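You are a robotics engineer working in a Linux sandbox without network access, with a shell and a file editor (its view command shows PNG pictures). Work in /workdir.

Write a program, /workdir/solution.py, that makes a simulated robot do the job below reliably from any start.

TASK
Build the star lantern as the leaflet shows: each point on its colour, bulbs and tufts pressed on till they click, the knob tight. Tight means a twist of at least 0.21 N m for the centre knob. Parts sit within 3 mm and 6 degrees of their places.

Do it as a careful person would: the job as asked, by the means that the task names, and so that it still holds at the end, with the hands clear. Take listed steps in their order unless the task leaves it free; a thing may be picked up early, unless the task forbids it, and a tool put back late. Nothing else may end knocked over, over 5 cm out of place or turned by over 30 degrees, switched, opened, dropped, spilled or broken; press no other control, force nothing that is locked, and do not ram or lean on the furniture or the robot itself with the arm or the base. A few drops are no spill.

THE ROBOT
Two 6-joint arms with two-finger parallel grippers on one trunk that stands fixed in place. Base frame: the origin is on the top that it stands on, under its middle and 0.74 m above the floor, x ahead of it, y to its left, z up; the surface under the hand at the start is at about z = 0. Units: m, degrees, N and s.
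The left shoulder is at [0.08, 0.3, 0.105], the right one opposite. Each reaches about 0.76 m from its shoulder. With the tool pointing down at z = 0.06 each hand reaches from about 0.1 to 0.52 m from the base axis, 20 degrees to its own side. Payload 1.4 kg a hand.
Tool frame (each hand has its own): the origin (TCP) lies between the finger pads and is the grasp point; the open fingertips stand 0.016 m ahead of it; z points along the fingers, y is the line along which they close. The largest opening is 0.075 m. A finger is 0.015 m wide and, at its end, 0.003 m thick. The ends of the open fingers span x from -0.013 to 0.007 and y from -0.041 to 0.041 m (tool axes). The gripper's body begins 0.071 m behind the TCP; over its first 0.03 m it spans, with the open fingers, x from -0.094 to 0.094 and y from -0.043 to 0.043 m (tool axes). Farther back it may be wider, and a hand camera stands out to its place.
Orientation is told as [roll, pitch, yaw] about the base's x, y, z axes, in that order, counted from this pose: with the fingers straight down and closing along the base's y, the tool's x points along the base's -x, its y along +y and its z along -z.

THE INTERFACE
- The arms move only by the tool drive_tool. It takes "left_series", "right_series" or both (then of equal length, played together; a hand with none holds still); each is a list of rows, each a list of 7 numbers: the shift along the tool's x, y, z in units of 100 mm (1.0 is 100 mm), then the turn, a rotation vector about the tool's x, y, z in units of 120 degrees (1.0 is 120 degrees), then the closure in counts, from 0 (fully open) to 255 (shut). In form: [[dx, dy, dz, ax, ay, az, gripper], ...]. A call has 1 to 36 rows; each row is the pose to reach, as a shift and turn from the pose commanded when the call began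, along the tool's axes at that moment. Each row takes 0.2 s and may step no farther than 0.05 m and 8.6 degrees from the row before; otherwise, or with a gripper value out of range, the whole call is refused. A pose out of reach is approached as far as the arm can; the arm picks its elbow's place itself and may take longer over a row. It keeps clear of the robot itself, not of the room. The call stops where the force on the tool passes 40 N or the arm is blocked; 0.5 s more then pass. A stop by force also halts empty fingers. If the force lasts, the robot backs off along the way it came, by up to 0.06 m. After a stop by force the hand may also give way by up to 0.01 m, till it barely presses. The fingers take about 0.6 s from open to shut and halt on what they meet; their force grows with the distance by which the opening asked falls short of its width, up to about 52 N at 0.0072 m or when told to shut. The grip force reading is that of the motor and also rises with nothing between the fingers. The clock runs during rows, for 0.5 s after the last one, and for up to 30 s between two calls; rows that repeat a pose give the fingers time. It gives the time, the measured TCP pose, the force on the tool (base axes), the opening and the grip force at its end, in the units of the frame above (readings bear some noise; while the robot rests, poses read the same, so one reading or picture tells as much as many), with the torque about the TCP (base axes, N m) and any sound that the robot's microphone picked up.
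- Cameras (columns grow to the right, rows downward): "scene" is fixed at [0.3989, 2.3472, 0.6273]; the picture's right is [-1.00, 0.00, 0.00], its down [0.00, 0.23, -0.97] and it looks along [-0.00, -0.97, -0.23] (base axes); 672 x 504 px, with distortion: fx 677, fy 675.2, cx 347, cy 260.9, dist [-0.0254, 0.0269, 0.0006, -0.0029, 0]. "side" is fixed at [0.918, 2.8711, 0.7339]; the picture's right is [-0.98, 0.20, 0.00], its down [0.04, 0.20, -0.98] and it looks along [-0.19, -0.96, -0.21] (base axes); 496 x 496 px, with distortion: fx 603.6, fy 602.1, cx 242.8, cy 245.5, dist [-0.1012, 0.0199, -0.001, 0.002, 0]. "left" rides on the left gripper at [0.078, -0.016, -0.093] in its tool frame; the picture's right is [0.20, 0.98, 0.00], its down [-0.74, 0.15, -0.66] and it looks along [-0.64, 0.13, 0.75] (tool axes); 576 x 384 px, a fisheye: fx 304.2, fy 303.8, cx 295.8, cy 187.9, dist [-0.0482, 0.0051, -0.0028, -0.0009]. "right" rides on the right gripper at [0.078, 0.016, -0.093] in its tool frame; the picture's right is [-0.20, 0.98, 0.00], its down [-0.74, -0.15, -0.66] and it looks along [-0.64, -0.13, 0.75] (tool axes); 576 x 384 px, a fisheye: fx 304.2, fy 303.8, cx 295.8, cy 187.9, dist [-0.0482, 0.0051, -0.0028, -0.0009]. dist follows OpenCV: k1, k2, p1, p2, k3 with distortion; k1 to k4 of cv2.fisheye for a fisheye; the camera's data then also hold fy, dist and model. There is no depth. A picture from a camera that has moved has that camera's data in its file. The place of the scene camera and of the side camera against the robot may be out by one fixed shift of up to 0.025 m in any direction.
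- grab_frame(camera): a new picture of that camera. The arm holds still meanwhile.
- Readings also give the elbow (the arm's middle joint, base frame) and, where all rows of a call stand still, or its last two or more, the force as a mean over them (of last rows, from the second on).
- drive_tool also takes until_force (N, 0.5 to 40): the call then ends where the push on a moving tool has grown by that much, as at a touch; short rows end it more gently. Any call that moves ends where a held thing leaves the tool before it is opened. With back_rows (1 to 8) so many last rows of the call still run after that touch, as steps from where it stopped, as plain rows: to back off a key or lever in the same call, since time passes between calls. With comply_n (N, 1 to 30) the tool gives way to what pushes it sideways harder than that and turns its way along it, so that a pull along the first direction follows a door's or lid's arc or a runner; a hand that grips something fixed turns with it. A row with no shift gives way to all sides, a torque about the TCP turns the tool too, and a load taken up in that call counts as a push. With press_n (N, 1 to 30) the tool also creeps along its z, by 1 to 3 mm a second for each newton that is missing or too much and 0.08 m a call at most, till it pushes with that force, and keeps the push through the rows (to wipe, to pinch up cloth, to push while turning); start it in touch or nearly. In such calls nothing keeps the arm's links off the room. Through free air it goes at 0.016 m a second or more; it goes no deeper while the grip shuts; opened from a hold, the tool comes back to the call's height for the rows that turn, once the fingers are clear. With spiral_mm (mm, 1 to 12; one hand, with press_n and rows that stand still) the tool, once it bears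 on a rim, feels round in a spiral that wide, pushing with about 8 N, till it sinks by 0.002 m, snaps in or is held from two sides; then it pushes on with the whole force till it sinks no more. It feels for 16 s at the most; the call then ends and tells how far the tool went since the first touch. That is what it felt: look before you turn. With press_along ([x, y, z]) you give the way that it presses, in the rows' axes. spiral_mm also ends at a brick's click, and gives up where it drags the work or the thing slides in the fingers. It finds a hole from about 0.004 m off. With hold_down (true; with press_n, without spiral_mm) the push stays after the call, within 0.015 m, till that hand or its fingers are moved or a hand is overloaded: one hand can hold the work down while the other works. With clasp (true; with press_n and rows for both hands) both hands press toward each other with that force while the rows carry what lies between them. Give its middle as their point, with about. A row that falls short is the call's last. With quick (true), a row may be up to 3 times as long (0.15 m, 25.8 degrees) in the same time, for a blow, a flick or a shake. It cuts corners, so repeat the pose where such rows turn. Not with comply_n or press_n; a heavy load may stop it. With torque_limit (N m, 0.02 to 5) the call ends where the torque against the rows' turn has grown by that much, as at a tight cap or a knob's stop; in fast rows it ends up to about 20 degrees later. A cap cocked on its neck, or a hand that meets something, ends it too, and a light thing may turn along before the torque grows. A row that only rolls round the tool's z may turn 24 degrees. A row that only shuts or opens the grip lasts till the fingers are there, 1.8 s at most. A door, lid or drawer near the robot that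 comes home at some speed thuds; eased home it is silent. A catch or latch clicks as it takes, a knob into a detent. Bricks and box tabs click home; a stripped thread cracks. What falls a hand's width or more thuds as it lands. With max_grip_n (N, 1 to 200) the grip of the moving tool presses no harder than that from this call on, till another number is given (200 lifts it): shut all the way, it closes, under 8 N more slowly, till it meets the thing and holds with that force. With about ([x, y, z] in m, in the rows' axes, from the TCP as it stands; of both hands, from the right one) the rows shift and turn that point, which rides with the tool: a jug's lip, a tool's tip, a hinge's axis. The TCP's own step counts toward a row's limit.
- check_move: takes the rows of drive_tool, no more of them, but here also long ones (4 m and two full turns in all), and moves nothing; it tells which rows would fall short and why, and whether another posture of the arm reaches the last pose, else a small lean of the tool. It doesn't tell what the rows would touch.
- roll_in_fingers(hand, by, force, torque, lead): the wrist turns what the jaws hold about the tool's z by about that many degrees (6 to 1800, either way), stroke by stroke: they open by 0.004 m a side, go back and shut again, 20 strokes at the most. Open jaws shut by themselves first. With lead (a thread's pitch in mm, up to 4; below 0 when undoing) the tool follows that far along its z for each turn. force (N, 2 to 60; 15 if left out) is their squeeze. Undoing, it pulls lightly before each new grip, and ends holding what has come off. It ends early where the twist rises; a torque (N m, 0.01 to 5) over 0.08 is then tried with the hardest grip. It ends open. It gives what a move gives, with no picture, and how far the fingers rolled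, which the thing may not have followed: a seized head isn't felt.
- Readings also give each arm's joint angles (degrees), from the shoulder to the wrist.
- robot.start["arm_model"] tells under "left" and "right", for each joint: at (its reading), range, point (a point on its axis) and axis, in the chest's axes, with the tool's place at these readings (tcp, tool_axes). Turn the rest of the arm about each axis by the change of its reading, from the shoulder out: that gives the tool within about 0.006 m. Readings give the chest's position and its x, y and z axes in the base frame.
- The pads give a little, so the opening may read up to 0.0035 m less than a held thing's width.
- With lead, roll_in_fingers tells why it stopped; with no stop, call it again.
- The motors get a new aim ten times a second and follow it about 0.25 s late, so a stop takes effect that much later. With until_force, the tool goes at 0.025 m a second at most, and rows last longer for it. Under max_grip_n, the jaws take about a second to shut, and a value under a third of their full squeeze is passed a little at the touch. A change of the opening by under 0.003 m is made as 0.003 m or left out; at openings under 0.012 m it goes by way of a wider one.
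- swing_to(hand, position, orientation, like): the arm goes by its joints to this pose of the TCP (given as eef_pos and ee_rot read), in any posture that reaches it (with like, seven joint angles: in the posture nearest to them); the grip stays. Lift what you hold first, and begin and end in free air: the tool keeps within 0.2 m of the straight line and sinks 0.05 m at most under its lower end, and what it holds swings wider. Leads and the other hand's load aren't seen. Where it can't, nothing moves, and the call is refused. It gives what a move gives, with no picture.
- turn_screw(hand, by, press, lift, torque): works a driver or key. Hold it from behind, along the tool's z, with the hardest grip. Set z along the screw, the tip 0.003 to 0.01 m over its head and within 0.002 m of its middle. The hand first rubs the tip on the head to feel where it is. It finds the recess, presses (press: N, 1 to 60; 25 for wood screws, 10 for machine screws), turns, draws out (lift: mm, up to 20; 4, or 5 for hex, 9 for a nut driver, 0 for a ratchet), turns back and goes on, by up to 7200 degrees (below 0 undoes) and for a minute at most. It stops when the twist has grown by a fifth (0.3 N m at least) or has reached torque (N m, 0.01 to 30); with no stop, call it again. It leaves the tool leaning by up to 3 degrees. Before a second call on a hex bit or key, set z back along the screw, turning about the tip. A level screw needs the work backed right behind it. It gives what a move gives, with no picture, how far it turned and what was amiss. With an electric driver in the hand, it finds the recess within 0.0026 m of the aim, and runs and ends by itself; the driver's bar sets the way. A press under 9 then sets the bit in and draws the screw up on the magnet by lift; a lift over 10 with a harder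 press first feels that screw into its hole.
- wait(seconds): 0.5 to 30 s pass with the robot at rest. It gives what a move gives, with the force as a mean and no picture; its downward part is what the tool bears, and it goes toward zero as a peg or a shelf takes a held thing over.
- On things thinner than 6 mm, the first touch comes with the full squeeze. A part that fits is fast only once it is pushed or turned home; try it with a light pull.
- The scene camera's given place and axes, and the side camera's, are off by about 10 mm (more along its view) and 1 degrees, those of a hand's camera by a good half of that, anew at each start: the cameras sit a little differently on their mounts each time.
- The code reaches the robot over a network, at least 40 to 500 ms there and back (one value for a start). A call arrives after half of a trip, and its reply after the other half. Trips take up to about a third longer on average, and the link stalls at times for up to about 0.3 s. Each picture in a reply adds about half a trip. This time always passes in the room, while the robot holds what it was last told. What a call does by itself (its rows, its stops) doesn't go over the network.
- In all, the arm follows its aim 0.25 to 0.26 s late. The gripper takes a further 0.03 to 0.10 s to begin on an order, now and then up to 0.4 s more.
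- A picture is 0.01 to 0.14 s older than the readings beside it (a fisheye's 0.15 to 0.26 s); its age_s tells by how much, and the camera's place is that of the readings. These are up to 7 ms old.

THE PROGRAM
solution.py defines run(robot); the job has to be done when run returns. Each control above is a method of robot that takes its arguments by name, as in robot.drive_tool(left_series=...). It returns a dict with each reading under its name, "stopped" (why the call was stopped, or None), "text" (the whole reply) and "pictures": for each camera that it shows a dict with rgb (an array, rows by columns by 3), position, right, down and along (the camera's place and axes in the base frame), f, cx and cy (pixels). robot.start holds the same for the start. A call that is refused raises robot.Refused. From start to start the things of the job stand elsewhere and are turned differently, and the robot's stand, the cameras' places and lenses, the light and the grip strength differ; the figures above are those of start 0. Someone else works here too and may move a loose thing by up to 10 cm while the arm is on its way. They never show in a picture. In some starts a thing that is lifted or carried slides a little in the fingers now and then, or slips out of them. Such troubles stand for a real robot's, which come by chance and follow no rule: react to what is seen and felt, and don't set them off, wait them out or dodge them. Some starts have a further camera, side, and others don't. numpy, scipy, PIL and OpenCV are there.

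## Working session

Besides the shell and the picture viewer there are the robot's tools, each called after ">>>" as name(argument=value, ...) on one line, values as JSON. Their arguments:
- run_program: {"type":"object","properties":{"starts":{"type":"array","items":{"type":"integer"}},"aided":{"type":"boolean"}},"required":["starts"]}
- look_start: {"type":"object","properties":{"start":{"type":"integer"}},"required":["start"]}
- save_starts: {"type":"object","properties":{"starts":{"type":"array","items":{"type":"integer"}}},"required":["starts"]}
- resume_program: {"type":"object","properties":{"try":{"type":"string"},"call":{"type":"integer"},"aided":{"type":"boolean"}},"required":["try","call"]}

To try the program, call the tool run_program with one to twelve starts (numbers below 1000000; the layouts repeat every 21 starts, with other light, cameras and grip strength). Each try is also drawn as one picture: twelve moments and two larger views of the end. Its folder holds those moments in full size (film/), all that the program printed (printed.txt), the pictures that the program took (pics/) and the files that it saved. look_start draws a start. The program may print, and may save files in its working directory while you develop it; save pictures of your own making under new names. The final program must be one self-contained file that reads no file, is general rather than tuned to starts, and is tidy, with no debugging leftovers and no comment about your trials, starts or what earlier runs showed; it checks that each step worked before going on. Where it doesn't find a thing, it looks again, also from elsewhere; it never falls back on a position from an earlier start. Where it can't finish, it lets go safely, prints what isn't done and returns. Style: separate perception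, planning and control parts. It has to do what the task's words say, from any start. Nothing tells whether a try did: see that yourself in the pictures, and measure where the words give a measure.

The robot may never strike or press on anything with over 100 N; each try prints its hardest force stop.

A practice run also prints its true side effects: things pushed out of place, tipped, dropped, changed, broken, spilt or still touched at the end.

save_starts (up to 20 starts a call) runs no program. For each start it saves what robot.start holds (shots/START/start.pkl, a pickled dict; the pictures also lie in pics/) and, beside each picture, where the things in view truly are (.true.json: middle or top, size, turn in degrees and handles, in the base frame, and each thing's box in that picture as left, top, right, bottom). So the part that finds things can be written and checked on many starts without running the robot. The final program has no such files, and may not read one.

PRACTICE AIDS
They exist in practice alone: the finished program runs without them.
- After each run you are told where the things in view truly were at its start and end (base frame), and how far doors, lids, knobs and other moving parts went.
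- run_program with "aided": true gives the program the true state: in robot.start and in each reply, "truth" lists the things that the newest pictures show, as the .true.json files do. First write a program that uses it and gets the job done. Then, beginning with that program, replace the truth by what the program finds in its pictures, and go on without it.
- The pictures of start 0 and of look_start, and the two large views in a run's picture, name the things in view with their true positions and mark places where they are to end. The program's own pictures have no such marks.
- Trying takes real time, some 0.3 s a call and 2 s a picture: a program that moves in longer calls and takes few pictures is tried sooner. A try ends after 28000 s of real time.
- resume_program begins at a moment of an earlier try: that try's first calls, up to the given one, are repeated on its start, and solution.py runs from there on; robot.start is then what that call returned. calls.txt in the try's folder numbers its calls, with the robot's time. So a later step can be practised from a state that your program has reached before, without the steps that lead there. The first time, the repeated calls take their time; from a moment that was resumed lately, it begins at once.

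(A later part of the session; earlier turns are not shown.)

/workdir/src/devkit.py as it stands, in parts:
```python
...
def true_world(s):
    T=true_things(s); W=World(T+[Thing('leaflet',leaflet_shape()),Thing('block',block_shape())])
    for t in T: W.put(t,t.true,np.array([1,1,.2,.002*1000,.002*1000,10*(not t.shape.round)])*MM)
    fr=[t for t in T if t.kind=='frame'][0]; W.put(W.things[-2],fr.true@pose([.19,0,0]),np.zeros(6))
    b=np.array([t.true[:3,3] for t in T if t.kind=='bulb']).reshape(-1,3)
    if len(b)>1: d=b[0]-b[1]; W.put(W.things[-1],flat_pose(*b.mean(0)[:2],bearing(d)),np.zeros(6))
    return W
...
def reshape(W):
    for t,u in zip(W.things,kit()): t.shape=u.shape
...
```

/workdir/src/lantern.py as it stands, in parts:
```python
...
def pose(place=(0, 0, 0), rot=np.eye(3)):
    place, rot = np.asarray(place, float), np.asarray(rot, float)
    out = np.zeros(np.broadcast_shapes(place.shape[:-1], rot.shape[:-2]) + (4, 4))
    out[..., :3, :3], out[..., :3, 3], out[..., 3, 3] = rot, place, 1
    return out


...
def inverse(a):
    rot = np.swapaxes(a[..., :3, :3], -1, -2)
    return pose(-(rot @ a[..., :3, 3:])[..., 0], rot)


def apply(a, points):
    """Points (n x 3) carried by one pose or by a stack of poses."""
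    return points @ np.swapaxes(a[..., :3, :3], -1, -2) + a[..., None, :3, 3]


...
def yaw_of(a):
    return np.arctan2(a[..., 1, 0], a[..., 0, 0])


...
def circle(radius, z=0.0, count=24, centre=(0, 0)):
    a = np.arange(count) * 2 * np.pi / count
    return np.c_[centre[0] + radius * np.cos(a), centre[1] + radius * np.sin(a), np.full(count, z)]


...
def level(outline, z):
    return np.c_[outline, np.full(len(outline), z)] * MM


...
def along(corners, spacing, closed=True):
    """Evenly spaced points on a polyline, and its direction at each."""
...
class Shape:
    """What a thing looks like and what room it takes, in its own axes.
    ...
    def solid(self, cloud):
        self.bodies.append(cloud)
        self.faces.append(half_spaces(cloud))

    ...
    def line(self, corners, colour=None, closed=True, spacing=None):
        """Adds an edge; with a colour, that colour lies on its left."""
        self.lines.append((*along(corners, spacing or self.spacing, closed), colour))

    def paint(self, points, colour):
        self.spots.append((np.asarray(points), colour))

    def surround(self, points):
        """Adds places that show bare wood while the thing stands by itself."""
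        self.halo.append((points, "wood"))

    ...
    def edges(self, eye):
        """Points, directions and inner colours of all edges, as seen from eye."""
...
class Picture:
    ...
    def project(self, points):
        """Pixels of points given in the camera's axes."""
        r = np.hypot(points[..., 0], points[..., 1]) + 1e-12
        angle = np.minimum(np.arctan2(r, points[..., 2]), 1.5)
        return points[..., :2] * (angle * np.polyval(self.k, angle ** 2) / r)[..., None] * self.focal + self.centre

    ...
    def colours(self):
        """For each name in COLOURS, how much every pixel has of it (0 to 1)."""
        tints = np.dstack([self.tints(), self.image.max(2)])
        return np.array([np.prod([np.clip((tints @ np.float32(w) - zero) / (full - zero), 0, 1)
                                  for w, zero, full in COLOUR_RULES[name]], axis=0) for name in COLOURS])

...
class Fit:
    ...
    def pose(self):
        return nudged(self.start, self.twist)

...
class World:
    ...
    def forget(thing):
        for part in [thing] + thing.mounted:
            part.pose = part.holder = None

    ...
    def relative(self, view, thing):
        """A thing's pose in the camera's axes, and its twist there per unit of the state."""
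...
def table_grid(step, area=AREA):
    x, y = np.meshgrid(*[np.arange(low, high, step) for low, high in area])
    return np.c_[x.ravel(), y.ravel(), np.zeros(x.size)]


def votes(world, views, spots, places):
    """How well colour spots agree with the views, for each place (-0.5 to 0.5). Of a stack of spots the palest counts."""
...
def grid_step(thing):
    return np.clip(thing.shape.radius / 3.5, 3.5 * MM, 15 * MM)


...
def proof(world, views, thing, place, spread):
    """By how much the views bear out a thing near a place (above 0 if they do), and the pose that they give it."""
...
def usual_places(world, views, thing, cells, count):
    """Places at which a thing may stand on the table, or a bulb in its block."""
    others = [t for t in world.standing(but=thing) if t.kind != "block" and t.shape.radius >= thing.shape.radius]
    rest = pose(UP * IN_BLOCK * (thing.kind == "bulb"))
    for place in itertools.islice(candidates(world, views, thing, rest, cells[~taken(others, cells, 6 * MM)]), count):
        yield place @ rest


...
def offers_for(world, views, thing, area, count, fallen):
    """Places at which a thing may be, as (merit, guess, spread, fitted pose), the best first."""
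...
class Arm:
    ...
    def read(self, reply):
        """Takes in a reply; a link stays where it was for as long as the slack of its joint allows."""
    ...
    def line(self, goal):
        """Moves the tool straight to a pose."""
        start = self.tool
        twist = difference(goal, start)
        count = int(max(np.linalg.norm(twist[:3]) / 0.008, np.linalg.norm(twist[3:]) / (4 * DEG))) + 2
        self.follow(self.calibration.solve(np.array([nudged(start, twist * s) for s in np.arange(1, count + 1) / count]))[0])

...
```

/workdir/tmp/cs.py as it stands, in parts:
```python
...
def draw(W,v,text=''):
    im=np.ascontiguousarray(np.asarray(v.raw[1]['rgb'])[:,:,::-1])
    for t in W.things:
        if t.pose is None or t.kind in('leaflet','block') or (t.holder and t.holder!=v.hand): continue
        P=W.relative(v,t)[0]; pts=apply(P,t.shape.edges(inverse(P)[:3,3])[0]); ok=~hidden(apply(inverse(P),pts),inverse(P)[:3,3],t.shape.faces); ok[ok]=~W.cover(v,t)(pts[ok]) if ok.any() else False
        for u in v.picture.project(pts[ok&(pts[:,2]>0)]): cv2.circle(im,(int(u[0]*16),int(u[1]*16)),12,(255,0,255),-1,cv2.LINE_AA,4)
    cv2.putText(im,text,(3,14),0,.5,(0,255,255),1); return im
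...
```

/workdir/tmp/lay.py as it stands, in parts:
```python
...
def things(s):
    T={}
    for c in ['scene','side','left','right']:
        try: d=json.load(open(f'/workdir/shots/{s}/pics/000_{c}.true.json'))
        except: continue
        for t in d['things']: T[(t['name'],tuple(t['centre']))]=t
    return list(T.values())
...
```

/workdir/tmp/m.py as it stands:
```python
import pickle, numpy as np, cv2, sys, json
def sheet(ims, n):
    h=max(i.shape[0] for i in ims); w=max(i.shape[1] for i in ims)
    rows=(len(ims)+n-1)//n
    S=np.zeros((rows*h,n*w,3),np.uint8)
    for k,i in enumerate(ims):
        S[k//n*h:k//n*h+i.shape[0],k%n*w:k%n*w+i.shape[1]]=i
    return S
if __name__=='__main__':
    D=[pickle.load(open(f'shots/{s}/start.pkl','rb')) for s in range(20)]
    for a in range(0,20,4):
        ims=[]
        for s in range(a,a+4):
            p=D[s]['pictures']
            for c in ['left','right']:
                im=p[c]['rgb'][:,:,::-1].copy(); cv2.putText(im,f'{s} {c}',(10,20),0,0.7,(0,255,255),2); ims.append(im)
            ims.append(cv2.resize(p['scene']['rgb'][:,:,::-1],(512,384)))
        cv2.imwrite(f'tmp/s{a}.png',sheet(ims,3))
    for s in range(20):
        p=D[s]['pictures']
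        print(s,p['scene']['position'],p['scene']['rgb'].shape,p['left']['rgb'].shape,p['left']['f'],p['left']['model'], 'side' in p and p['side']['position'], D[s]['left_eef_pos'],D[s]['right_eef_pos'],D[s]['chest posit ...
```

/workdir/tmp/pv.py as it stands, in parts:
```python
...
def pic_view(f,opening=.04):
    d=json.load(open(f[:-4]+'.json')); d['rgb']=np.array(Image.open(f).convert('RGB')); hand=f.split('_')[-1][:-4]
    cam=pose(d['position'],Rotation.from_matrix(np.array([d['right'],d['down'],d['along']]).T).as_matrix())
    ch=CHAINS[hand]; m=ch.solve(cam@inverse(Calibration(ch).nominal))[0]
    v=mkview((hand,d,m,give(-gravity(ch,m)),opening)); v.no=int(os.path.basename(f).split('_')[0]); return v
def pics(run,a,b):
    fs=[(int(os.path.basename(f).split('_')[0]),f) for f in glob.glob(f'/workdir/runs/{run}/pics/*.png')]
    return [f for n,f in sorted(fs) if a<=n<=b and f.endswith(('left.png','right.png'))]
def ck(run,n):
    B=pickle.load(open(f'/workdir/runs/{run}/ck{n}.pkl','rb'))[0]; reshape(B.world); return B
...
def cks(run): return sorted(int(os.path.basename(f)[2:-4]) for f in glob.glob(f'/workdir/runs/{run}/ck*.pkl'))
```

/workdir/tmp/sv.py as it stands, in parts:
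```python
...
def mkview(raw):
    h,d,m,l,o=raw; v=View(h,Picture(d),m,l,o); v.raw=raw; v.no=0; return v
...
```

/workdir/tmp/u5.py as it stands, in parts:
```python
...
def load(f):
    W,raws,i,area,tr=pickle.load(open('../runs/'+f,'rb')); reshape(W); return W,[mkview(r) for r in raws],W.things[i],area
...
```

```bash
cd /workdir; tail -40 tmp/stub_leaf.py; cat tmp/cs.py; cat tmp/pv.py; cat src/devkit.py | head -120; ls runs/050_start215 | head -20; grep -v "^ *fit" runs/050_start215/log.txt | head -40 | cut -c1-200
```

```text
import sys; sys.path[:0]=['/workdir/src']
import devkit
from devkit import *
def body(robot):
    devkit.SHOW[0]=lambda thing,fit: False
    rig=Rig(Counting(robot),World(kit())); survey=Survey(rig)
    for arm in rig.arms.values():
        rig.samples[arm.hand] = survey.take(arm)
        rig.world.fit_mount(rig.samples[arm.hand])
    for arm in rig.arms.values():
        arm.travel([arm.angles, PARKED])
    out=[]
    for thing in (rig.frame, rig.leaflet):
        out+=[survey.find_large(thing, list(rig.arms.values()), 24),len(survey.views)]
    pickle.dump((rig.world,[v.raw for v in survey.views]),open('sv.pkl','wb'))
    rel=inverse(rig.frame.pose)@rig.leaflet.pose
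    print('LEAF',out,rel[:2,3],round(yaw_of(rel)/DEG))
def run(robot): devkit.main(robot,body)
from pv import *
from m import sheet
def draw(W,v,text=''):
    im=np.ascontiguousarray(np.asarray(v.raw[1]['rgb'])[:,:,::-1])
    for t in W.things:
        if t.pose is None or t.kind in('leaflet','block') or (t.holder and t.holder!=v.hand): continue
        P=W.relative(v,t)[0]; pts=apply(P,t.shape.edges(inverse(P)[:3,3])[0]); ok=~hidden(apply(inverse(P),pts),inverse(P)[:3,3],t.shape.faces); ok[ok]=~W.cover(v,t)(pts[ok]) if ok.any() else False
        for u in v.picture.project(pts[ok&(pts[:,2]>0)]): cv2.circle(im,(int(u[0]*16),int(u[1]*16)),12,(255,0,255),-1,cv2.LINE_AA,4)
    cv2.putText(im,text,(3,14),0,.5,(0,255,255),1); return im
if __name__=='__main__':
    ims=[]
    for f in sys.argv[1:]:
        W,raw,i=pickle.load(open('/workdir/runs/'+f,'rb')); reshape(W); v=mkview(raw); ims.append(draw(W,v,f[-20:])); print(f,v.motors/DEG,v.lag/DEG,W.arms[v.hand].errors[6:24]/DEG)
    cv2.imwrite('a.png',sheet(ims,2))
from sv import *
import json
from PIL import Image
def pic_view(f,opening=.04):
    d=json.load(open(f[:-4]+'.json')); d['rgb']=np.array(Image.open(f).convert('RGB')); hand=f.split('_')[-1][:-4]
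    cam=pose(d['position'],Rotation.from_matrix(np.array([d['right'],d['down'],d['along']]).T).as_matrix())
    ch=CHAINS[hand]; m=ch.solve(cam@inverse(Calibration(ch).nominal))[0]
    v=mkview((hand,d,m,give(-gravity(ch,m)),opening)); v.no=int(os.path.basename(f).split('_')[0]); return v
def pics(run,a,b):
    fs=[(int(os.path.basename(f).split('_')[0]),f) for f in glob.glob(f'/workdir/runs/{run}/pics/*.png')]
    return [f for n,f in sorted(fs) if a<=n<=b and f.endswith(('left.png','right.png'))]
def ck(run,n):
    B=pickle.load(open(f'/workdir/runs/{run}/ck{n}.pkl','rb'))[0]; reshape(B.world); return B
def call_pics(run):
    calls=[int(l.split()[0]) for l in open(f'/workdir/runs/{run}/calls.txt') if 'grab_frame' in l]
    return dict(zip(calls,pics(run,1,99999)))
def cks(run): return sorted(int(os.path.basename(f)[2:-4]) for f in glob.glob(f'/workdir/runs/{run}/ck*.pkl'))
import sys,os,pickle,time,traceback; sys.path[:0]=['/workdir/tmp','/workdir/src']
from lantern import *
import lantern, lay
np.set_printoptions(precision=2,suppress=True,linewidth=190)
KIND={'star frame':'frame','lantern bulb':'bulb','tinsel tuft':'tuft','centre knob':'knob','centre rosette':'rosette'}
SHOW6=np.array([1000]*3+[1/DEG]*3)
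def start_no(): return int(os.getcwd().split('start')[-1].split('_')[0])
def tpose(t):
    a=np.radians(t['yaw']); c=np.array(t['centre']); n=t['name']
    if n=='star frame': return flat_pose(c[0],c[1],a+np.pi/2)@pose([-.0065,0,0])
    P=flat_pose(c[0],c[1],a,max(t['foot_top_z'][0],0))
    return P@pose([-.0191,0,0]) if 'point' in n else P
def true_things(s):
    out=[]
    for t in lay.things(s%21):
        n=t['name']
        if 'point' in n: c=n.split()[0]; th=Thing('point',point_shape(c),c)
        elif n in KIND: th=Thing(KIND[n],globals()[KIND[n]+'_shape']())
        else: continue
        th.true=tpose(t); out.append(th)
    return out
def true_world(s):
    T=true_things(s); W=World(T+[Thing('leaflet',leaflet_shape()),Thing('block',block_shape())])
    for t in T: W.put(t,t.true,np.array([1,1,.2,.002*1000,.002*1000,10*(not t.shape.round)])*MM)
    fr=[t for t in T if t.kind=='frame'][0]; W.put(W.things[-2],fr.true@pose([.19,0,0]),np.zeros(6))
    b=np.array([t.true[:3,3] for t in T if t.kind=='bulb']).reshape(-1,3)
    if len(b)>1: d=b[0]-b[1]; W.put(W.things[-1],flat_pose(*b.mean(0)[:2],bearing(d)),np.zeros(6))
    return W
VERB=[2]; RAW=[]; QUIET=[0]; CALLS=[0]
def _v(self):
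    r=self.robot.grab_frame(camera=self.hand); d=r["pictures"][self.hand]; v=self.state(Picture(d))
    v.no=CALLS[0]; RAW.append((self.hand,d,v.motors,v.lag,v.opening)); v.raw=RAW[-1]; del RAW[:-3]; watch(r.get('truth')); TR[0]=r.get('truth'); return v
Arm.view=_v
TRUTH={}
def watch(truth):
    if isinstance(truth,dict): truth=truth.get('things',[])
    for t in truth or []:
        n=t['name']; c=np.array(t['centre']); old=TRUTH.setdefault(n,[])
        if all(np.linalg.norm(c-o)>.008 for o in old):
            if old and (t['foot_top_z'][0]<.008 or t['tilt']>12) and (len(old)>=5 or n.split()[1] not in('bulb','tuft')): print('   TRUTH',n,t['centre'],t['yaw'],'tilt',t['tilt'],t['foot_top_z'])
            old.append(c)
def compare(W,s):
    T=true_things(s); fr=W.things[0]; A=[t for t in T if t.kind=='frame'][0].true@inverse(fr.pose); out=[]
    for t in W.things:
        if t.kind in('frame','block'): continue
        if t.pose is None: out.append(t.name+' MISSING'); continue
        if t.kind=='leaflet': rel=inverse(fr.pose)@t.pose; out.append(f'leaflet {rel[:2,3]} {yaw_of(rel)/DEG:.0f}'); continue
        e=min([np.linalg.norm((A@t.pose-u.true)[:2,3])*1000 for u in T if u.name==t.name]+[999]); out.append(f'{t.name[:4]} {e:.0f}')
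    print('SURVEY',', '.join(out))
def log(*a,level=1):
    if level<=VERB[0]: print(' '*2*level+' '.join(f'{x:.2f}' if isinstance(x,float) and abs(x)>.1 else f'{x:.4f}' if isinstance(x,float) else str(x) for x in a),f'@{CALLS[0]}' if str(a[0])[:2] in('==','!!') else '')
def log_seat(arm,thing,seat,tag='seat'):
    p=arm.tool@thing.pose if thing.holder else thing.pose; R=turn(2,bearing(arm.tool[:3,1])-np.pi/2) if arm else np.eye(3); d=difference(p,seat)
    print(f'  {tag} {thing.kind}',both(R.T)@d*SHOW6*[1,1,1,1,1,not thing.shape.round])
class Counting:
    def __init__(s,robot): s._r=robot; s.start=robot.start; s.Refused=robot.Refused
    def __getattr__(s,k):
        f=getattr(s._r,k)
        def g(**kw):
            CALLS[0]+=1; r=f(**kw)
            for l in r['text'].splitlines():
                if l.startswith('heard'): print('   ',l,f'@{CALLS[0]}')
            return r
        return g
def checkpoint(B):
    rig=B.rig; rb=rig.robot; rig.robot=None
    rig.view=None
    for a in rig.arms.values(): a.robot=None
    for v in rig.samples.values(): v.picture.__dict__.pop('colours',None); v.picture.image=v.picture.image[:,:,:1].astype(np.uint8); v.raw=None
    pickle.dump((B,CALLS[0]),open(f'ck{CALLS[0]}.pkl','wb')); rig.robot=rb
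    for a in rig.arms.values(): a.robot=rb
    print(f'checkpoint {CALLS[0]} left {len(B.steps)} cpu {time.process_time():.0f}')
def restore(robot,path):
    B,CALLS[0]=pickle.load(open(path,'rb')); B.rig.robot=rb=Counting(robot)
    for a in B.rig.arms.values(): a.robot=rb
    reshape(B.world)
    return B
def reshape(W):
    for t,u in zip(W.things,kit()): t.shape=u.shape
def begin(robot):
    if robot.start['t']>0: return restore(robot,open('/workdir/tmp/resume.txt').read().strip())
    B=Builder(Rig(Counting(robot),World(kit()))); look_round(B.rig); compare(B.world,start_no()); checkpoint(B); return B
def overlay(view,fit,text):
    im=cv2.resize(np.asarray(view.raw[1]['rgb'])[:,:,::-1],None,fx=3,fy=3,interpolation=cv2.INTER_CUBIC)
    px=getattr(fit,'pixels',view.picture.project(apply(fit.pose,fit.shape.corners)))
    for u in px: cv2.circle(im,(int((u[0]*3+1)*16),int((u[1]*3+1)*16)),20,(255,0,255),-1,cv2.LINE_AA,4)
    c=(px.min(0)+px.max(0))/2*3; h=max(np.ptp(px,axis=0).max()*3*.7,110); M=np.array([[-190/h,0,190+c[0]*190/h],[0,-190/h,190+c[1]*190/h]])
    im=cv2.warpAffine(cv2.GaussianBlur(im,(0,0),max(h/500,.3)),M,(380,380)); cv2.putText(im,text,(3,14),0,.45,(0,255,255),1); return im
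SHOW=[lambda thing,fit: not fit.good]
def log_fit(world,view,thing,fit):
    if QUIET[0]: return
    if VERB[0]>=2 or not fit.good: print(f'   fit #{view.no} {thing.name} good{int(fit.good)} m{fit.match:.2f} t{fit.tint:.2f} n{fit.count}',fit.twist*SHOW6)
    n=f'{view.no:04d}_{thing.name.replace(" ","")}'
    if not fit.good: pickle.dump((world,view.raw,world.things.index(thing)),open(f'case_{n}.pkl','wb'))
    if SHOW[0](thing,fit): cv2.imwrite(f'fit_{n}.png',overlay(view,fit,f'{view.no} {thing.name} m{fit.match:.2f} t{fit.tint:.2f} n{fit.count}'))
_find=lantern.find
OFFERS=[None]
def log_offers(offers): OFFERS[0]=offers
lantern.log_offers=log_offers
TR=[None]
def log_views(world,views,thing,area): pickle.dump((world,[v.raw for v in views],world.things.index(thing),area,TR[0]),open(f'insp_{CALLS[0]:04d}.pkl','wb'))
lantern.log_views=log_views
def _f(world,views,things,area=AREA,fallen=False):
    QUIET[0]=1; miss=[t for t in things if t.pose is None]; t0=time.process_time(); r=_find(world,views,things,area,fallen); QUIET[0]=0
    if miss: print('   find',things[0].name,len(views),'views',[np.r_[t.pose[:3,3]*1000,lean_of(t.pose)/DEG].round() for t in miss if t.pose is not None] if fallen else '',r,np.array(sorted([o[0] for o in OFFERS[0]])[::-1][:len(miss)+2]),f'{time.process_time()-t0:.0f}s')
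    return r
def log_move(arm,before,at,sense):
    free=sys._getframe(2).f_code.co_name
    held=[t.kind for t in arm.world.things if t.holder==arm.hand]
    with open('moves.pkl','ab') as f: pickle.dump((CALLS[0],arm.hand,held,free,before,at,arm.angles,sense,arm.command,arm.motors,arm.learnt.copy()),f)
lantern.log_move=log_move
lantern.find=_f; lantern.log=log; lantern.log_fit=log_fit; lantern.log_seat=log_seat; lantern.log_step=checkpoint
def whole(robot):
    B=begin(robot)
    try: B.build(); print('DONE')
    except (Trouble,robot.Refused) as e: print('GIVE UP',e,B.steps)
    B.let_go()
def main(robot,body):
    out=sys.stdout; sys.stdout=open('log.txt','w',buffering=1)
    try: body(robot)
calls.txt
film
film.png
log.txt
moves.pkl
pics
printed.txt
solution.py
sv.pkl
   find frame 1 views  False [] 0s
   find frame 1 views  True [ 0.27 -1.  ] 0s
   find leaflet 1 views  False [-1. -1. -1.] 0s
   find leaflet 1 views  True [ 0.23  0.07 -0.61] 1s
LEAF [True, 2, True, 2] [0.27 0.38] -47
```

```bash
cd /workdir/tmp; cat > lf.py <<'E'
from cs import *
import sys
ims=[]
for s in sys.argv[1:]:
    W,raws=pickle.load(open(f'/workdir/runs/050_start{s}/sv.pkl','rb')); reshape(W)
    for raw in raws[:2]:
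        v=mkview(raw); im=draw(W,v,s+' '+v.hand); t=W.things[1]
        P=W.relative(v,t)[0]; pts=apply(P,t.shape.edges(inverse(P)[:3,3])[0])
        for u in v.picture.project(pts[pts[:,2]>0]): cv2.circle(im,(int(u[0]),int(u[1])),2,(0,0,255),-1)
        ims.append(im)
    print(s,W.things[0].pose[:2,3],yaw_of(W.things[0].pose)/DEG,W.things[1].pose[:2,3],yaw_of(W.things[1].pose)/DEG)
cv2.imwrite('a.png',sheet(ims,2))
E
python lf.py 215 224 212
```

```text
215 [0.35 0.28] 0.29452256895111584 [0.62 0.67] -46.278947770052646
224 [0.29 0.37] -4.185559753041889 [0.49 0.13] 1.701100488108958
212 [0.47 0.17] -40.623054385749036 [0.66 0.04] -47.21030943566749
```

View /workdir/tmp/a.png

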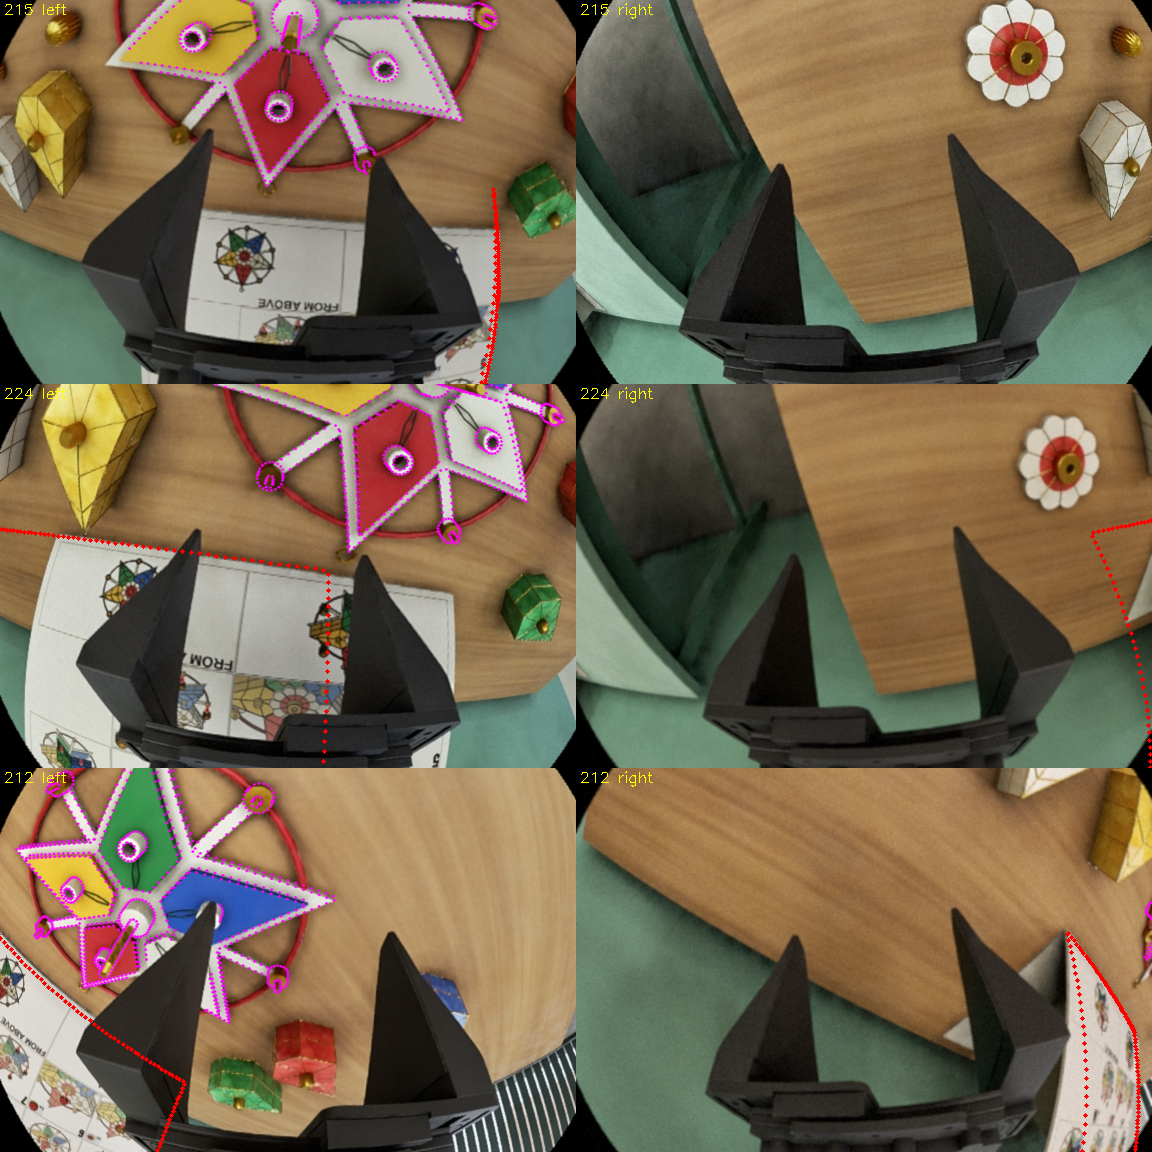

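```bash
cd /workdir/tmp; cat sv.py | head -30; ls -d ../runs/04[0-6]* | wc -l; cat > lf2.py <<'E'
from cs import *
import sys,time
N=int(sys.argv[1])
for run in sorted(os.path.basename(p) for p in glob.glob('/workdir/runs/04[3-6]_*')):
    c=cks(run)
    if not c or c[0]>200: continue
    try: B=ck(run,c[0])
    except Exception as e: print(run,'ERR',e); continue
    W=B.world; fs=pics(run,0,9999)
    views=[pic_view(f,.075) for f in fs if '/000_' not in f]
    views=views[:2]+views[2:12][::max(1,10//N)][:N]
    for t in W.things[1:]: W.forget(t)
    lf=W.things[1]; t0=time.process_time(); devkit.QUIET[0]=1
    off=offers_for(W,views,lf,AREA,1,False)
    out=[]
    for o in off[:3]:
        rel=inverse(W.things[0].pose)@o[3]; out.append(f'{o[0]:.2f} {rel[:2,3]} {yaw_of(rel)/DEG:.0f}')
    print(run,len(views),' | '.join(out),f'{time.process_time()-t0:.0f}s')
E
python lf2.py 5
```

```text
import sys; sys.path[:0]=['/workdir/src']
from devkit import *
import devkit, copy, glob
devkit.QUIET[0]=1; lantern.log_fit=lambda *a:None; lantern.find=devkit._find
def mkview(raw):
    h,d,m,l,o=raw; v=View(h,Picture(d),m,l,o); v.raw=raw; v.no=0; return v
def truth_of(DATA):
    T=[]
    for _,tr in DATA:
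        tr=tr.get('things') if isinstance(tr,dict) else tr
        for t in tr or []:
            n=t['name']; k=n.split()[0]+' point' if 'point' in n else KIND.get(n)
            if not k: continue
            c=np.array(t['centre'])
            if k not in('bulb','tuft'): T=[x for x in T if x[0]!=k]
            T=[x for x in T if x[0]!=k or np.linalg.norm(x[1]['centre']-c)>.01]+[(k,t)]
    return T
def load(s):
    MARK,W1,DATA=pickle.load(open(f'/workdir/runs/034_start{s}/survey.pkl','rb'))
    return MARK,W1,DATA,truth_of(DATA)
def err(W,T,name,p):
    A=tpose(dict(T)['frame'])@inverse(W.things[0].pose)
    return min([np.linalg.norm((A@p-tpose(t))[:2,3])*1000 for k,t in T if k==name]+[999])
STARTS=[42,43,44,46,47,49,51,52,55,56,58,59]
if __name__=='__main__':
  for s in map(int,sys.argv[1:]):
    MARK,W1,DATA,T=load(s); W=MARK['world']; f=MARK['first']
    views=[mkview(r) for r,_ in DATA[f-MARK['nviews']:f+9]][-24:]
    print(s,len(DATA),f,MARK['last'],'truth',len(T),'final:',[(t.name,round(e)) for t in W1.things if t.name in SEATS for e in [999 if t.pose is None else err(W1,T,t.name,t.pose)] if e>7])
    for name in SEATS:
33
044_start101 0  0s
044_start103 0  0s
044_start104 0  0s
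044_start85 0  0s
044_start96 0  0s
044_start97 0  0s
045_start105 0  0s
045_start107 0  0s
045_start108 0  0s
045_start109 0  0s
045_start110 0  0s
045_start111 0  0s
045_start112 0  0s
045_start114 0  0s
045_start115 0  0s
045_start116 0  0s
045_start121 0  0s
045_start123 0  0s
046_start114 0  0s
046_start127 0  0s
046_start131 0  0s
046_start135 0  0s
046_start136 0  0s
046_start140 0  0s
046_start142 0  0s
046_start145 0  0s
```

```bash
cd /workdir/tmp; ls ../runs/045_start105/pics | head -8;  ls ../runs/045_start105/pics | wc -l; ls ../runs/050_start215/pics; du -sh ../runs; df -h /workdir | tail -1; head -12 ../runs/045_start105/calls.txt | cut -c1-150
```

```text
0
000_left.json
000_left.png
000_right.json
000_right.png
000_scene.json
000_scene.png
000_side.json
000_side.png
001_left.json
001_left.png
002_right.json
002_right.png
3.5G	../runs
/dev/vda        252G  5.1G   77G   7% /
1 0.2 s grab_frame
2 0.6 s grab_frame
3 3.4 s drive_tool
4 6.0 s drive_tool
5 12.0 s drive_tool
6 12.2 s grab_frame
7 15.5 s drive_tool
8 15.7 s grab_frame
9 20.8 s drive_tool
10 25.5 s drive_tool
11 25.8 s grab_frame
12 30.8 s drive_toolls: cannot access '../runs/045_start105/pics': No such file or directory
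ls: cannot access '../runs/045_start105/pics': No such file or directory
```

```bash
cd /workdir/tmp; cat > lf3.py <<'E'
from cs import *
g=np.array(list(itertools.product(np.linspace(-.39,.39,79),np.linspace(-.43,.43,87),(.07,.1,.15,.2,.26))))
for s in range(21):
    try: W=true_world(s)
    except Exception as e: print(s,'?'); continue
    lf=[t for t in W.things if t.kind=='leaflet'][0]; fr=[t for t in W.things if t.kind=='frame'][0]
    loc=apply(inverse(lf.pose),g)
    print(s,fr.pose[:2,3],round(yaw_of(fr.pose)/DEG),[round((loc@f[:,:3].T+f[:,3]).max(1).min(),3) for f in lf.shape.faces])
E
python lf3.py
```

```text
0 [0.47 0.17] -39 [np.float64(0.077), np.float64(0.079)]
1 [ 0.51 -0.06] -89 [np.float64(-0.064), np.float64(0.026)]
2 [0.47 0.17] -40 [np.float64(0.076), np.float64(0.068)]
3 [0.47 0.18] -41 [np.float64(0.074), np.float64(0.06)]
4 [0.48 0.18] -47 [np.float64(0.063), np.float64(0.014)]
5 [0.35 0.28] -1 [np.float64(0.162), np.float64(0.346)]
6 [0.47 0.18] -41 [np.float64(0.072), np.float64(0.055)]
7 [0.46 0.19] -42 [np.float64(0.064), np.float64(0.033)]
8 [0.44 0.19] -39 [np.float64(0.058), np.float64(0.04)]
9 [ 0.54 -0.02] -93 [np.float64(-0.067), np.float64(-0.047)]
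10 [0.29 0.36] 5 [np.float64(0.099), np.float64(0.285)]
11 [0.48 0.15] -47 [np.float64(0.057), np.float64(0.032)]
12 [0.47 0.15] -41 [np.float64(0.076), np.float64(0.077)]
13 [0.43 0.19] -45 [np.float64(0.027), np.float64(-0.018)]
14 [0.29 0.36] -1 [np.float64(0.105), np.float64(0.283)]
15 [0.48 0.17] -48 [np.float64(0.053), np.float64(0.006)]
16 [ 0.48 -0.03] -91 [np.float64(-0.066), np.float64(-0.016)]
17 [0.45 0.2 ] -46 [np.float64(0.039), np.float64(-0.016)]
18 [0.47 0.17] -45 [np.float64(0.057), np.float64(0.028)]
19 [ 0.5  -0.07] -88 [np.float64(-0.064), np.float64(0.035)]
20 [0.45 0.14] -45 [np.float64(0.047), np.float64(0.032)]
```

```bash
cd /workdir/tmp; cat > lf4.py <<'E'
from cs import *
import sys,time
ims=[]
for s in [145,210,211,212,214,215,217,219,220,224,226,229]:
    W,raws=pickle.load(open(f'/workdir/runs/050_start{s}/sv.pkl','rb')); reshape(W)
    views=[mkview(r) for r in raws[:2]]; lf=W.things[1]; W.forget(lf)
    off=offers_for(W,views,lf,AREA,1,False); out=[]
    for o in off[:3]:
        rel=inverse(W.things[0].pose)@o[3]; out.append(f'{o[0]:.2f} {rel[:2,3]} {yaw_of(rel)/DEG:.0f}')
    true=W.things[0].pose@pose([.195,0,0])
    print(s,s%21,' | '.join(out),'TRUE',round(votes(W,views,lf.shape.spots+lf.shape.halo,true[None])[0],2),round(proof(W,views,lf,true,NEW_SPREAD)[0],2))
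    if s in(215,145,224,211):
        for v in views: ims.append(np.repeat((v.picture.colours[1]*255).astype(np.uint8)[...,None],3,2))
cv2.imwrite('a.png',cv2.resize(sheet(ims,2),None,fx=.6,fy=.6))
E
python lf4.py
```

```text
145 19 0.10 [ 0.2  -0.05] -4 | -1.00 [-0.44  0.04] 177 | -1.00 [-0.44 -0.05] 177 TRUE 0.18 -1.0
210 0 0.20 [ 0.2  -0.01] -3 | 0.14 [ 0.2  -0.07] -2 | -0.47 [ 0.2  -0.12] -1 TRUE 0.2 0.32
211 1 0.23 [0.2  0.01] -1 | -1.00 [ 0.2  -0.05] -1 | -1.00 [ 0.2 -0.1] -1 TRUE 0.27 0.35
212 2 0.18 [ 0.23 -0.03] -8 | 0.13 [ 0.23 -0.08] -7 | -0.48 [ 0.22 -0.14] -5 TRUE 0.1 0.19
214 4 0.23 [ 0.21 -0.  ] -1 | 0.16 [ 0.21 -0.06] -0 | 0.07 [ 0.21 -0.12] -1 TRUE 0.1 0.17
215 5 0.28 [0.29 0.4 ] -47 | 0.19 [0.25 0.36] -47 | 0.09 [0.2  0.03] 7 TRUE 0.12 -0.52
217 7 0.26 [ 0.21 -0.03] 6 | 0.25 [ 0.22 -0.07] 5 | -1.00 [0.21 0.05] 6 TRUE 0.13 -0.65
219 9 0.34 [0.2  0.03] 3 | -1.00 [ 0.2  -0.12] 3 | -1.00 [ 0.21 -0.17] 3 TRUE 0.16 -0.65
220 10 0.32 [ 0.22 -0.  ] -3 | 0.10 [ 0.22 -0.03] -4 | -0.59 [ 0.22 -0.09] -1 TRUE -0.03 0.18
224 14 0.16 [ 0.2  -0.17] 5 | -0.54 [ 0.21 -0.23] 5 | -1.00 [ 0.2  -0.07] 4 TRUE 0.22 -0.59
226 16 -1.00 [ 0.21 -0.12] 0 | -1.00 [ 0.21 -0.02] -0 | -1.00 [0.21 0.06] -0 TRUE 0.02 -1.0
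229 19 -1.00 [ 0.2  -0.05] -2 | -1.00 [0.2  0.02] -3 | -1.00 [ 0.19 -0.15] -3 TRUE 0.19 -1.0
```

View /workdir/tmp/a.png

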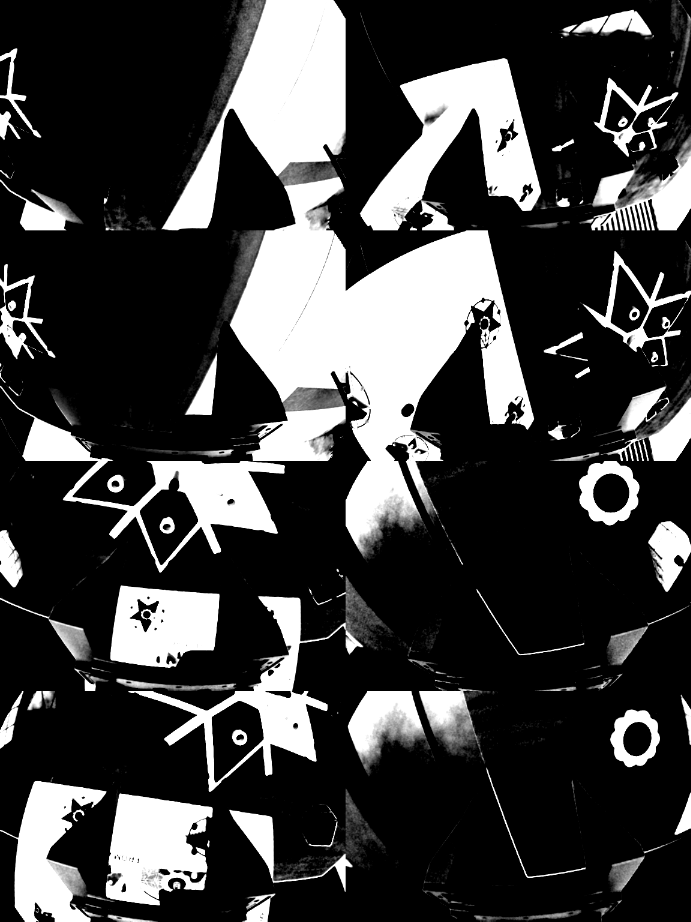

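```bash
cd /workdir/tmp; cat > lf5.py <<'E'
from cs import *
import sys,time
def lshape():
    shape = Shape(8)
    shape.solid(np.array([(x, y, z) for x, z in ((0, 0), (96, 265), (193, 0)) for y in (-210, 210)]) * MM)
    shape.solid(np.array(list(itertools.product((205, 300), (-1500, 1500), (0, 900)))) * MM)
    shape.line(np.array([(96, 210, 265), (0, 210, 0), (0, -210, 0), (96, -210, 265)]) * MM, "white", closed=False)
    shape.paint(np.array([(96 * s, y, 265 * s) for s in (0.08, 0.25, 0.5) for y in np.linspace(-190, 190, 13)]) * MM, "white")
    shape.surround(along(level([(70, 235), (-25, 235), (-25, -235), (70, -235)], 0), 20 * MM, False)[0])
    shape.flanks = [level([(x, y) for x in range(25, 130, 15)], 0) for y in (-235, 235)]
    return shape
for s in [145,210,211,212,214,215,217,219,220,224,226,229]:
    W,raws=pickle.load(open(f'/workdir/runs/050_start{s}/sv.pkl','rb')); reshape(W)
    views=[mkview(r) for r in raws[:2]]; lf=W.things[1]; W.forget(lf); 
    if sys.argv[1]=='n': lf.shape=lshape()
    out=[]
    for pl in usual_places(W,views,lf,table_grid(grid_step(lf)),3):
        rel=inverse(W.things[0].pose)@pl; v=votes(W,views,lf.shape.spots+lf.shape.halo,pl[None])[0]
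        m,p2=proof(W,views,lf,pl,NEW_SPREAD); r2=inverse(W.things[0].pose)@p2
        out.append(f'v{v:.2f} {rel[:2,3]} {yaw_of(rel)/DEG:.0f} > m{m:.2f} {r2[:2,3]} {yaw_of(r2)/DEG:.0f}')
    print(s,s%21,' | '.join(out))
E
python lf5.py o; echo; python lf5.py n
```

```text
145 19 v0.27 [-0.44  0.04] 177 > m-1.00 [-0.44  0.04] 177 | v0.28 [-0.45 -0.05] 177 > m-1.00 [-0.44 -0.05] 177 | v0.25 [-0.44  0.08] 178 > m-1.00 [-0.44  0.08] 178
210 0 v0.27 [ 0.2  -0.01] -3 > m0.20 [ 0.2  -0.01] -3 | v0.20 [0.21 0.08] -6 > m-1.00 [0.21 0.08] -6 | v0.23 [ 0.2  -0.07] -1 > m0.14 [ 0.2  -0.07] -2
211 1 v0.32 [ 0.2  -0.05] -1 > m-1.00 [ 0.2  -0.05] -1 | v0.31 [ 0.2 -0.1] -1 > m-1.00 [ 0.2 -0.1] -1 | v0.30 [0.2  0.01] -1 > m0.23 [0.2  0.01] -1
212 2 v0.21 [0.24 0.03] -9 > m-1.00 [0.24 0.04] -7 | v0.20 [ 0.23 -0.03] -9 > m0.18 [ 0.23 -0.03] -8 | v0.17 [ 0.22 -0.14] -5 > m-0.48 [ 0.22 -0.14] -5
214 4 v0.27 [ 0.21 -0.  ] -2 > m0.23 [ 0.21 -0.  ] -1 | v0.22 [ 0.21 -0.21] -2 > m-0.46 [ 0.21 -0.21] -2 | v0.25 [ 0.21 -0.06] -2 > m0.16 [ 0.21 -0.06] -0
215 5 v0.28 [0.2  0.03] 8 > m0.09 [0.2  0.03] 7 | v0.25 [ 0.21 -0.01] 13 > m-0.54 [ 0.21 -0.01] 13 | v0.28 [0.19 0.07] 6 > m-1.00 [0.2  0.07] 8
217 7 v0.24 [0.21 0.05] 6 > m-1.00 [0.21 0.05] 6 | v0.25 [ 0.22 -0.08] 6 > m0.25 [ 0.22 -0.07] 5 | v0.28 [ 0.21 -0.03] 6 > m0.26 [ 0.21 -0.03] 6
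219 9 v0.31 [0.2  0.03] 2 > m0.34 [0.2  0.03] 3 | v0.29 [ 0.2  -0.12] 2 > m-1.00 [ 0.2  -0.12] 3 | v0.30 [ 0.21 -0.17] 4 > m-1.00 [ 0.21 -0.17] 3
220 10 v0.31 [ 0.22 -0.  ] -5 > m0.32 [ 0.22 -0.  ] -3 | v0.27 [ 0.22 -0.04] -4 > m0.10 [ 0.22 -0.03] -4 | v0.13 [ 0.22 -0.09] -1 > m-0.59 [ 0.22 -0.09] -1
224 14 v0.32 [ 0.2  -0.07] 4 > m-1.00 [ 0.2  -0.07] 4 | v0.24 [ 0.2  -0.03] 4 > m-1.00 [ 0.2  -0.05] 3 | v0.22 [ 0.21 -0.17] 7 > m0.16 [ 0.2  -0.17] 5
226 16 v0.29 [ 0.21 -0.12] 1 > m-1.00 [ 0.21 -0.12] 0 | v0.32 [ 0.21 -0.02] -0 > m-1.00 [ 0.21 -0.02] -0 | v0.32 [0.21 0.06] -0 > m-1.00 [0.21 0.06] -0
229 19 v0.33 [ 0.2  -0.05] -2 > m-1.00 [ 0.2  -0.05] -2 | v0.33 [0.21 0.02] -2 > m-1.00 [0.2  0.02] -3 | v0.30 [ 0.2  -0.16] -3 > m-1.00 [ 0.19 -0.15] -3

145 19 v0.27 [-0.44 -0.08] 177 > m-1.00 [-0.44 -0.08] 178 | v0.28 [-0.43  0.01] 177 > m-1.00 [-0.44  0.01] 178 | v0.24 [-0.44 -0.14] 176 > m-1.00 [-0.44 -0.14] 178
210 0 v0.22 [ 0.2 -0.1] -3 > m0.10 [ 0.2 -0.1] -3 | v0.24 [ 0.2  -0.04] -3 > m0.20 [ 0.2  -0.04] -2 | v0.20 [ 0.2  -0.16] -1 > m-0.48 [ 0.2  -0.16] -1
211 1 v0.28 [ 0.2  -0.06] 1 > m-1.00 [ 0.2  -0.06] -0 | v0.26 [0.2 0. ] 0 > m0.35 [0.2  0.01] -0 | v0.28 [-0.44 -0.07] 179 > m-1.00 [-0.44 -0.07] 179
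212 2 v0.22 [ 0.22 -0.08] -8 > m0.13 [ 0.22 -0.08] -7 | v0.23 [ 0.23 -0.02] -8 > m0.19 [ 0.23 -0.02] -7 | v0.22 [ 0.22 -0.14] -3 > m-0.47 [ 0.22 -0.14] -3
214 4 v0.25 [ 0.21 -0.03] -2 > m0.18 [ 0.21 -0.03] -1 | v0.24 [ 0.21 -0.11] 0 > m0.19 [ 0.21 -0.11] -0 | v0.20 [0.22 0.03] -2 > m-1.00 [0.21 0.03] -1
215 5 v0.23 [ 0.21 -0.03] 17 > m-0.58 [ 0.21 -0.03] 17 | v0.23 [0.19 0.03] 12 > m0.19 [0.19 0.03] 11 | v0.22 [0.18 0.09] 1 > m-1.00 [0.19 0.09] 5
217 7 v0.24 [ 0.22 -0.06] 5 > m0.23 [ 0.22 -0.06] 5 | v0.23 [ 0.24 -0.15] 10 > m0.15 [ 0.23 -0.15] 6 | v0.23 [ 0.23 -0.11] 7 > m0.22 [ 0.23 -0.11] 6
219 9 v0.27 [0.2  0.01] 4 > m0.15 [0.2  0.01] 3 | v0.26 [-0.43 -0.16] -167 > m-1.00 [-0.43 -0.16] -167 | v0.24 [-0.43 -0.21] -176 > m-1.00 [-0.43 -0.21] -176
220 10 v0.24 [ 0.22 -0.09] 11 > m-0.64 [ 0.22 -0.09] 11 | v0.22 [ 0.21 -0.05] 1 > m-0.48 [ 0.21 -0.05] 1 | v0.25 [ 0.22 -0.01] -6 > m0.17 [ 0.22 -0.01] -5
224 14 v0.24 [ 0.19 -0.08] 6 > m-1.00 [ 0.19 -0.08] 5 | v0.23 [ 0.2  -0.11] 7 > m-1.00 [ 0.2 -0.1] 6 | v0.24 [ 0.21 -0.18] 9 > m0.17 [ 0.21 -0.18] 6
226 16 v0.29 [-0.4   0.04] 180 > m-1.00 [-0.41  0.04] 180 | v0.28 [0.21 0.06] 0 > m-1.00 [0.21 0.06] 1 | v0.27 [-0.41 -0.12] 179 > m-1.00 [-0.41 -0.12] 179
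229 19 v0.28 [-0.44 -0.  ] 179 > m-1.00 [-0.44 -0.  ] 179 | v0.28 [-0.44 -0.1 ] 177 > m-1.00 [-0.44 -0.1 ] 178 | v0.26 [-0.45 -0.16] 176 > m-1.00 [-0.45 -0.16] 176
```

```bash
cd /workdir/tmp; python - <<'E'
s=open('lf5.py').read()
s=s.replace('''shape.flanks = [level([(x, y) for x in range(25, 130, 15)], 0) for y in (-235, 235)]''','''shape.flanks = [level([(x, side * (y + 1.5 * x)) for x in (15, 35, 55) for y in (215, 245, 275)], 0) for side in (-1, 1)]''')
s=s.replace("if sys.argv[1]=='n': lf.shape=lshape()","lf.shape.flanks=lshape().flanks\n    if sys.argv[1]=='n': lf.shape=lshape()")
s=s.replace("table_grid(grid_step(lf)),3)","table_grid(grid_step(lf)),8)")
s=s.replace("out.append(f'v{v:.2f} {rel[:2,3]} {yaw_of(rel)/DEG:.0f} > m{m:.2f} {r2[:2,3]} {yaw_of(r2)/DEG:.0f}')","v2=votes(W,views,lf.shape.spots+lf.shape.halo,p2[None])[0]; out.append((m,f'v{v2:.2f} m{m:.2f} {r2[:2,3]} {yaw_of(r2)/DEG:.0f}'))")
s=s.replace("' | '.join(out)","' | '.join(o[1] for o in sorted(out)[::-1][:4])")
open('lf5.py','w').write(s)
E
python lf5.py o; echo; python lf5.py n
```

```text
145 19 v0.27 m0.10 [ 0.2  -0.05] -4 | v0.28 m-1.00 [-0.44 -0.05] 177 | v0.27 m-1.00 [-0.44 -0.11] 178 | v0.27 m-1.00 [-0.44  0.04] 177
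210 0 v0.27 m0.20 [ 0.2  -0.01] -3 | v0.23 m0.14 [ 0.2  -0.07] -2 | v0.22 m-0.47 [ 0.2  -0.12] -1 | v0.19 m-0.53 [ 0.2  -0.18] -2
211 1 v0.33 m-1.00 [ 0.2  -0.05] -1 | v0.31 m-1.00 [0.2  0.01] -1 | v0.31 m-1.00 [-0.44 -0.08] 179 | v0.30 m-1.00 [ 0.2 -0.1] -1
212 2 v0.21 m0.24 [0.24 0.04] -7 | v0.20 m0.18 [ 0.23 -0.03] -8 | v0.20 m0.13 [ 0.23 -0.08] -7 | v0.17 m-0.48 [ 0.22 -0.14] -5
214 4 v0.22 m0.23 [0.21 0.05] -1 | v0.26 m0.23 [ 0.21 -0.  ] -1 | v0.24 m0.16 [ 0.21 -0.06] -0 | v0.23 m0.07 [ 0.21 -0.12] -1
215 5 v0.28 m0.34 [0.2  0.07] 8 | v0.15 m0.28 [0.29 0.4 ] -47 | v0.25 m0.09 [0.2  0.03] 7 | v0.25 m-0.54 [ 0.21 -0.01] 13
217 7 v0.28 m0.26 [ 0.21 -0.03] 6 | v0.25 m0.25 [ 0.22 -0.07] 5 | v0.23 m0.21 [ 0.22 -0.13] 5 | v0.18 m-0.52 [ 0.24 -0.19] 5
219 9 v0.31 m-1.00 [0.2  0.03] 3 | v0.29 m-1.00 [ 0.21 -0.17] 3 | v0.29 m-1.00 [ 0.2  -0.06] 3 | v0.28 m-1.00 [ 0.2  -0.12] 3
220 10 v0.31 m0.32 [ 0.22 -0.  ] -3 | v0.16 m0.29 [0.25 0.13] -13 | v0.27 m0.10 [ 0.22 -0.03] -4 | v0.10 m-0.55 [ 0.27 -0.01] 8
224 14 v0.25 m0.35 [ 0.2  -0.09] 5 | v0.33 m0.27 [ 0.2  -0.07] 4 | v0.25 m0.17 [ 0.2  -0.05] 3 | v0.21 m0.16 [ 0.2  -0.17] 5
226 16 v0.32 m-1.00 [0.21 0.06] -0 | v0.32 m-1.00 [ 0.21 -0.02] -0 | v0.31 m-1.00 [ 0.21 -0.12] 0 | v0.28 m-1.00 [-0.41  0.07] 179
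229 19 v0.31 m-1.00 [0.2  0.02] -3 | v0.31 m-1.00 [ 0.2  -0.05] -2 | v0.31 m-1.00 [ 0.19 -0.15] -3 | v0.28 m-1.00 [0.21 0.07] -3

145 19 v0.23 m0.16 [ 0.2  -0.06] -4 | v0.23 m-0.78 [-0.48 -0.19] 153 | v0.28 m-1.00 [-0.44  0.01] 178 | v0.27 m-1.00 [-0.44 -0.08] 178
210 0 v0.20 m0.29 [ 0.2  -0.01] -1 | v0.24 m0.20 [ 0.2  -0.04] -2 | v0.22 m0.10 [ 0.2 -0.1] -3 | v0.19 m-0.46 [0.21 0.02] -5
211 1 v0.31 m-1.00 [ 0.2  -0.06] -0 | v0.28 m-1.00 [0.2  0.01] -0 | v0.28 m-1.00 [-0.44 -0.07] 179 | v0.27 m-1.00 [-0.44 -0.16] 178
212 2 v0.22 m0.24 [0.24 0.03] -6 | v0.23 m0.19 [ 0.23 -0.02] -7 | v0.23 m0.13 [ 0.22 -0.08] -7 | v0.22 m-0.47 [ 0.22 -0.14] -3
214 4 v0.20 m0.22 [0.21 0.03] -1 | v0.25 m0.19 [ 0.21 -0.11] -0 | v0.25 m0.18 [ 0.21 -0.03] -1 | v0.12 m-0.67 [ 0.17 -0.04] 19
215 5 v0.19 m0.34 [0.19 0.09] 5 | v0.16 m0.24 [0.28 0.38] -47 | v0.23 m0.19 [0.19 0.03] 11 | v0.11 m0.15 [0.21 0.05] -3
217 7 v0.24 m0.24 [ 0.21 -0.02] 6 | v0.24 m0.23 [ 0.22 -0.06] 5 | v0.23 m0.22 [ 0.23 -0.11] 6 | v0.23 m0.15 [ 0.23 -0.15] 6
219 9 v0.26 m-1.00 [0.2  0.01] 3 | v0.26 m-1.00 [-0.43 -0.16] -167 | v0.25 m-1.00 [-0.44 -0.13] -165 | v0.24 m-1.00 [-0.43 -0.21] -176
220 10 v0.13 m0.26 [0.23 0.09] -13 | v0.21 m0.17 [ 0.22 -0.01] -5 | v0.22 m-0.48 [ 0.21 -0.05] 1 | v0.17 m-0.53 [0.25 0.17] -22
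224 14 v0.27 m0.35 [ 0.19 -0.08] 5 | v0.21 m0.24 [ 0.19 -0.04] 0 | v0.21 m0.18 [ 0.2 -0.1] 6 | v0.20 m0.17 [ 0.21 -0.18] 6
226 16 v0.30 m-1.00 [0.21 0.01] 0 | v0.29 m-1.00 [-0.41  0.04] 180 | v0.28 m-1.00 [0.21 0.06] 1 | v0.28 m-1.00 [-0.41 -0.04] 179
229 19 v0.28 m-1.00 [0.2  0.01] -3 | v0.28 m-1.00 [-0.44 -0.1 ] 178 | v0.28 m-1.00 [-0.44 -0.  ] 179 | v0.28 m-1.00 [ 0.2  -0.05] -3
```

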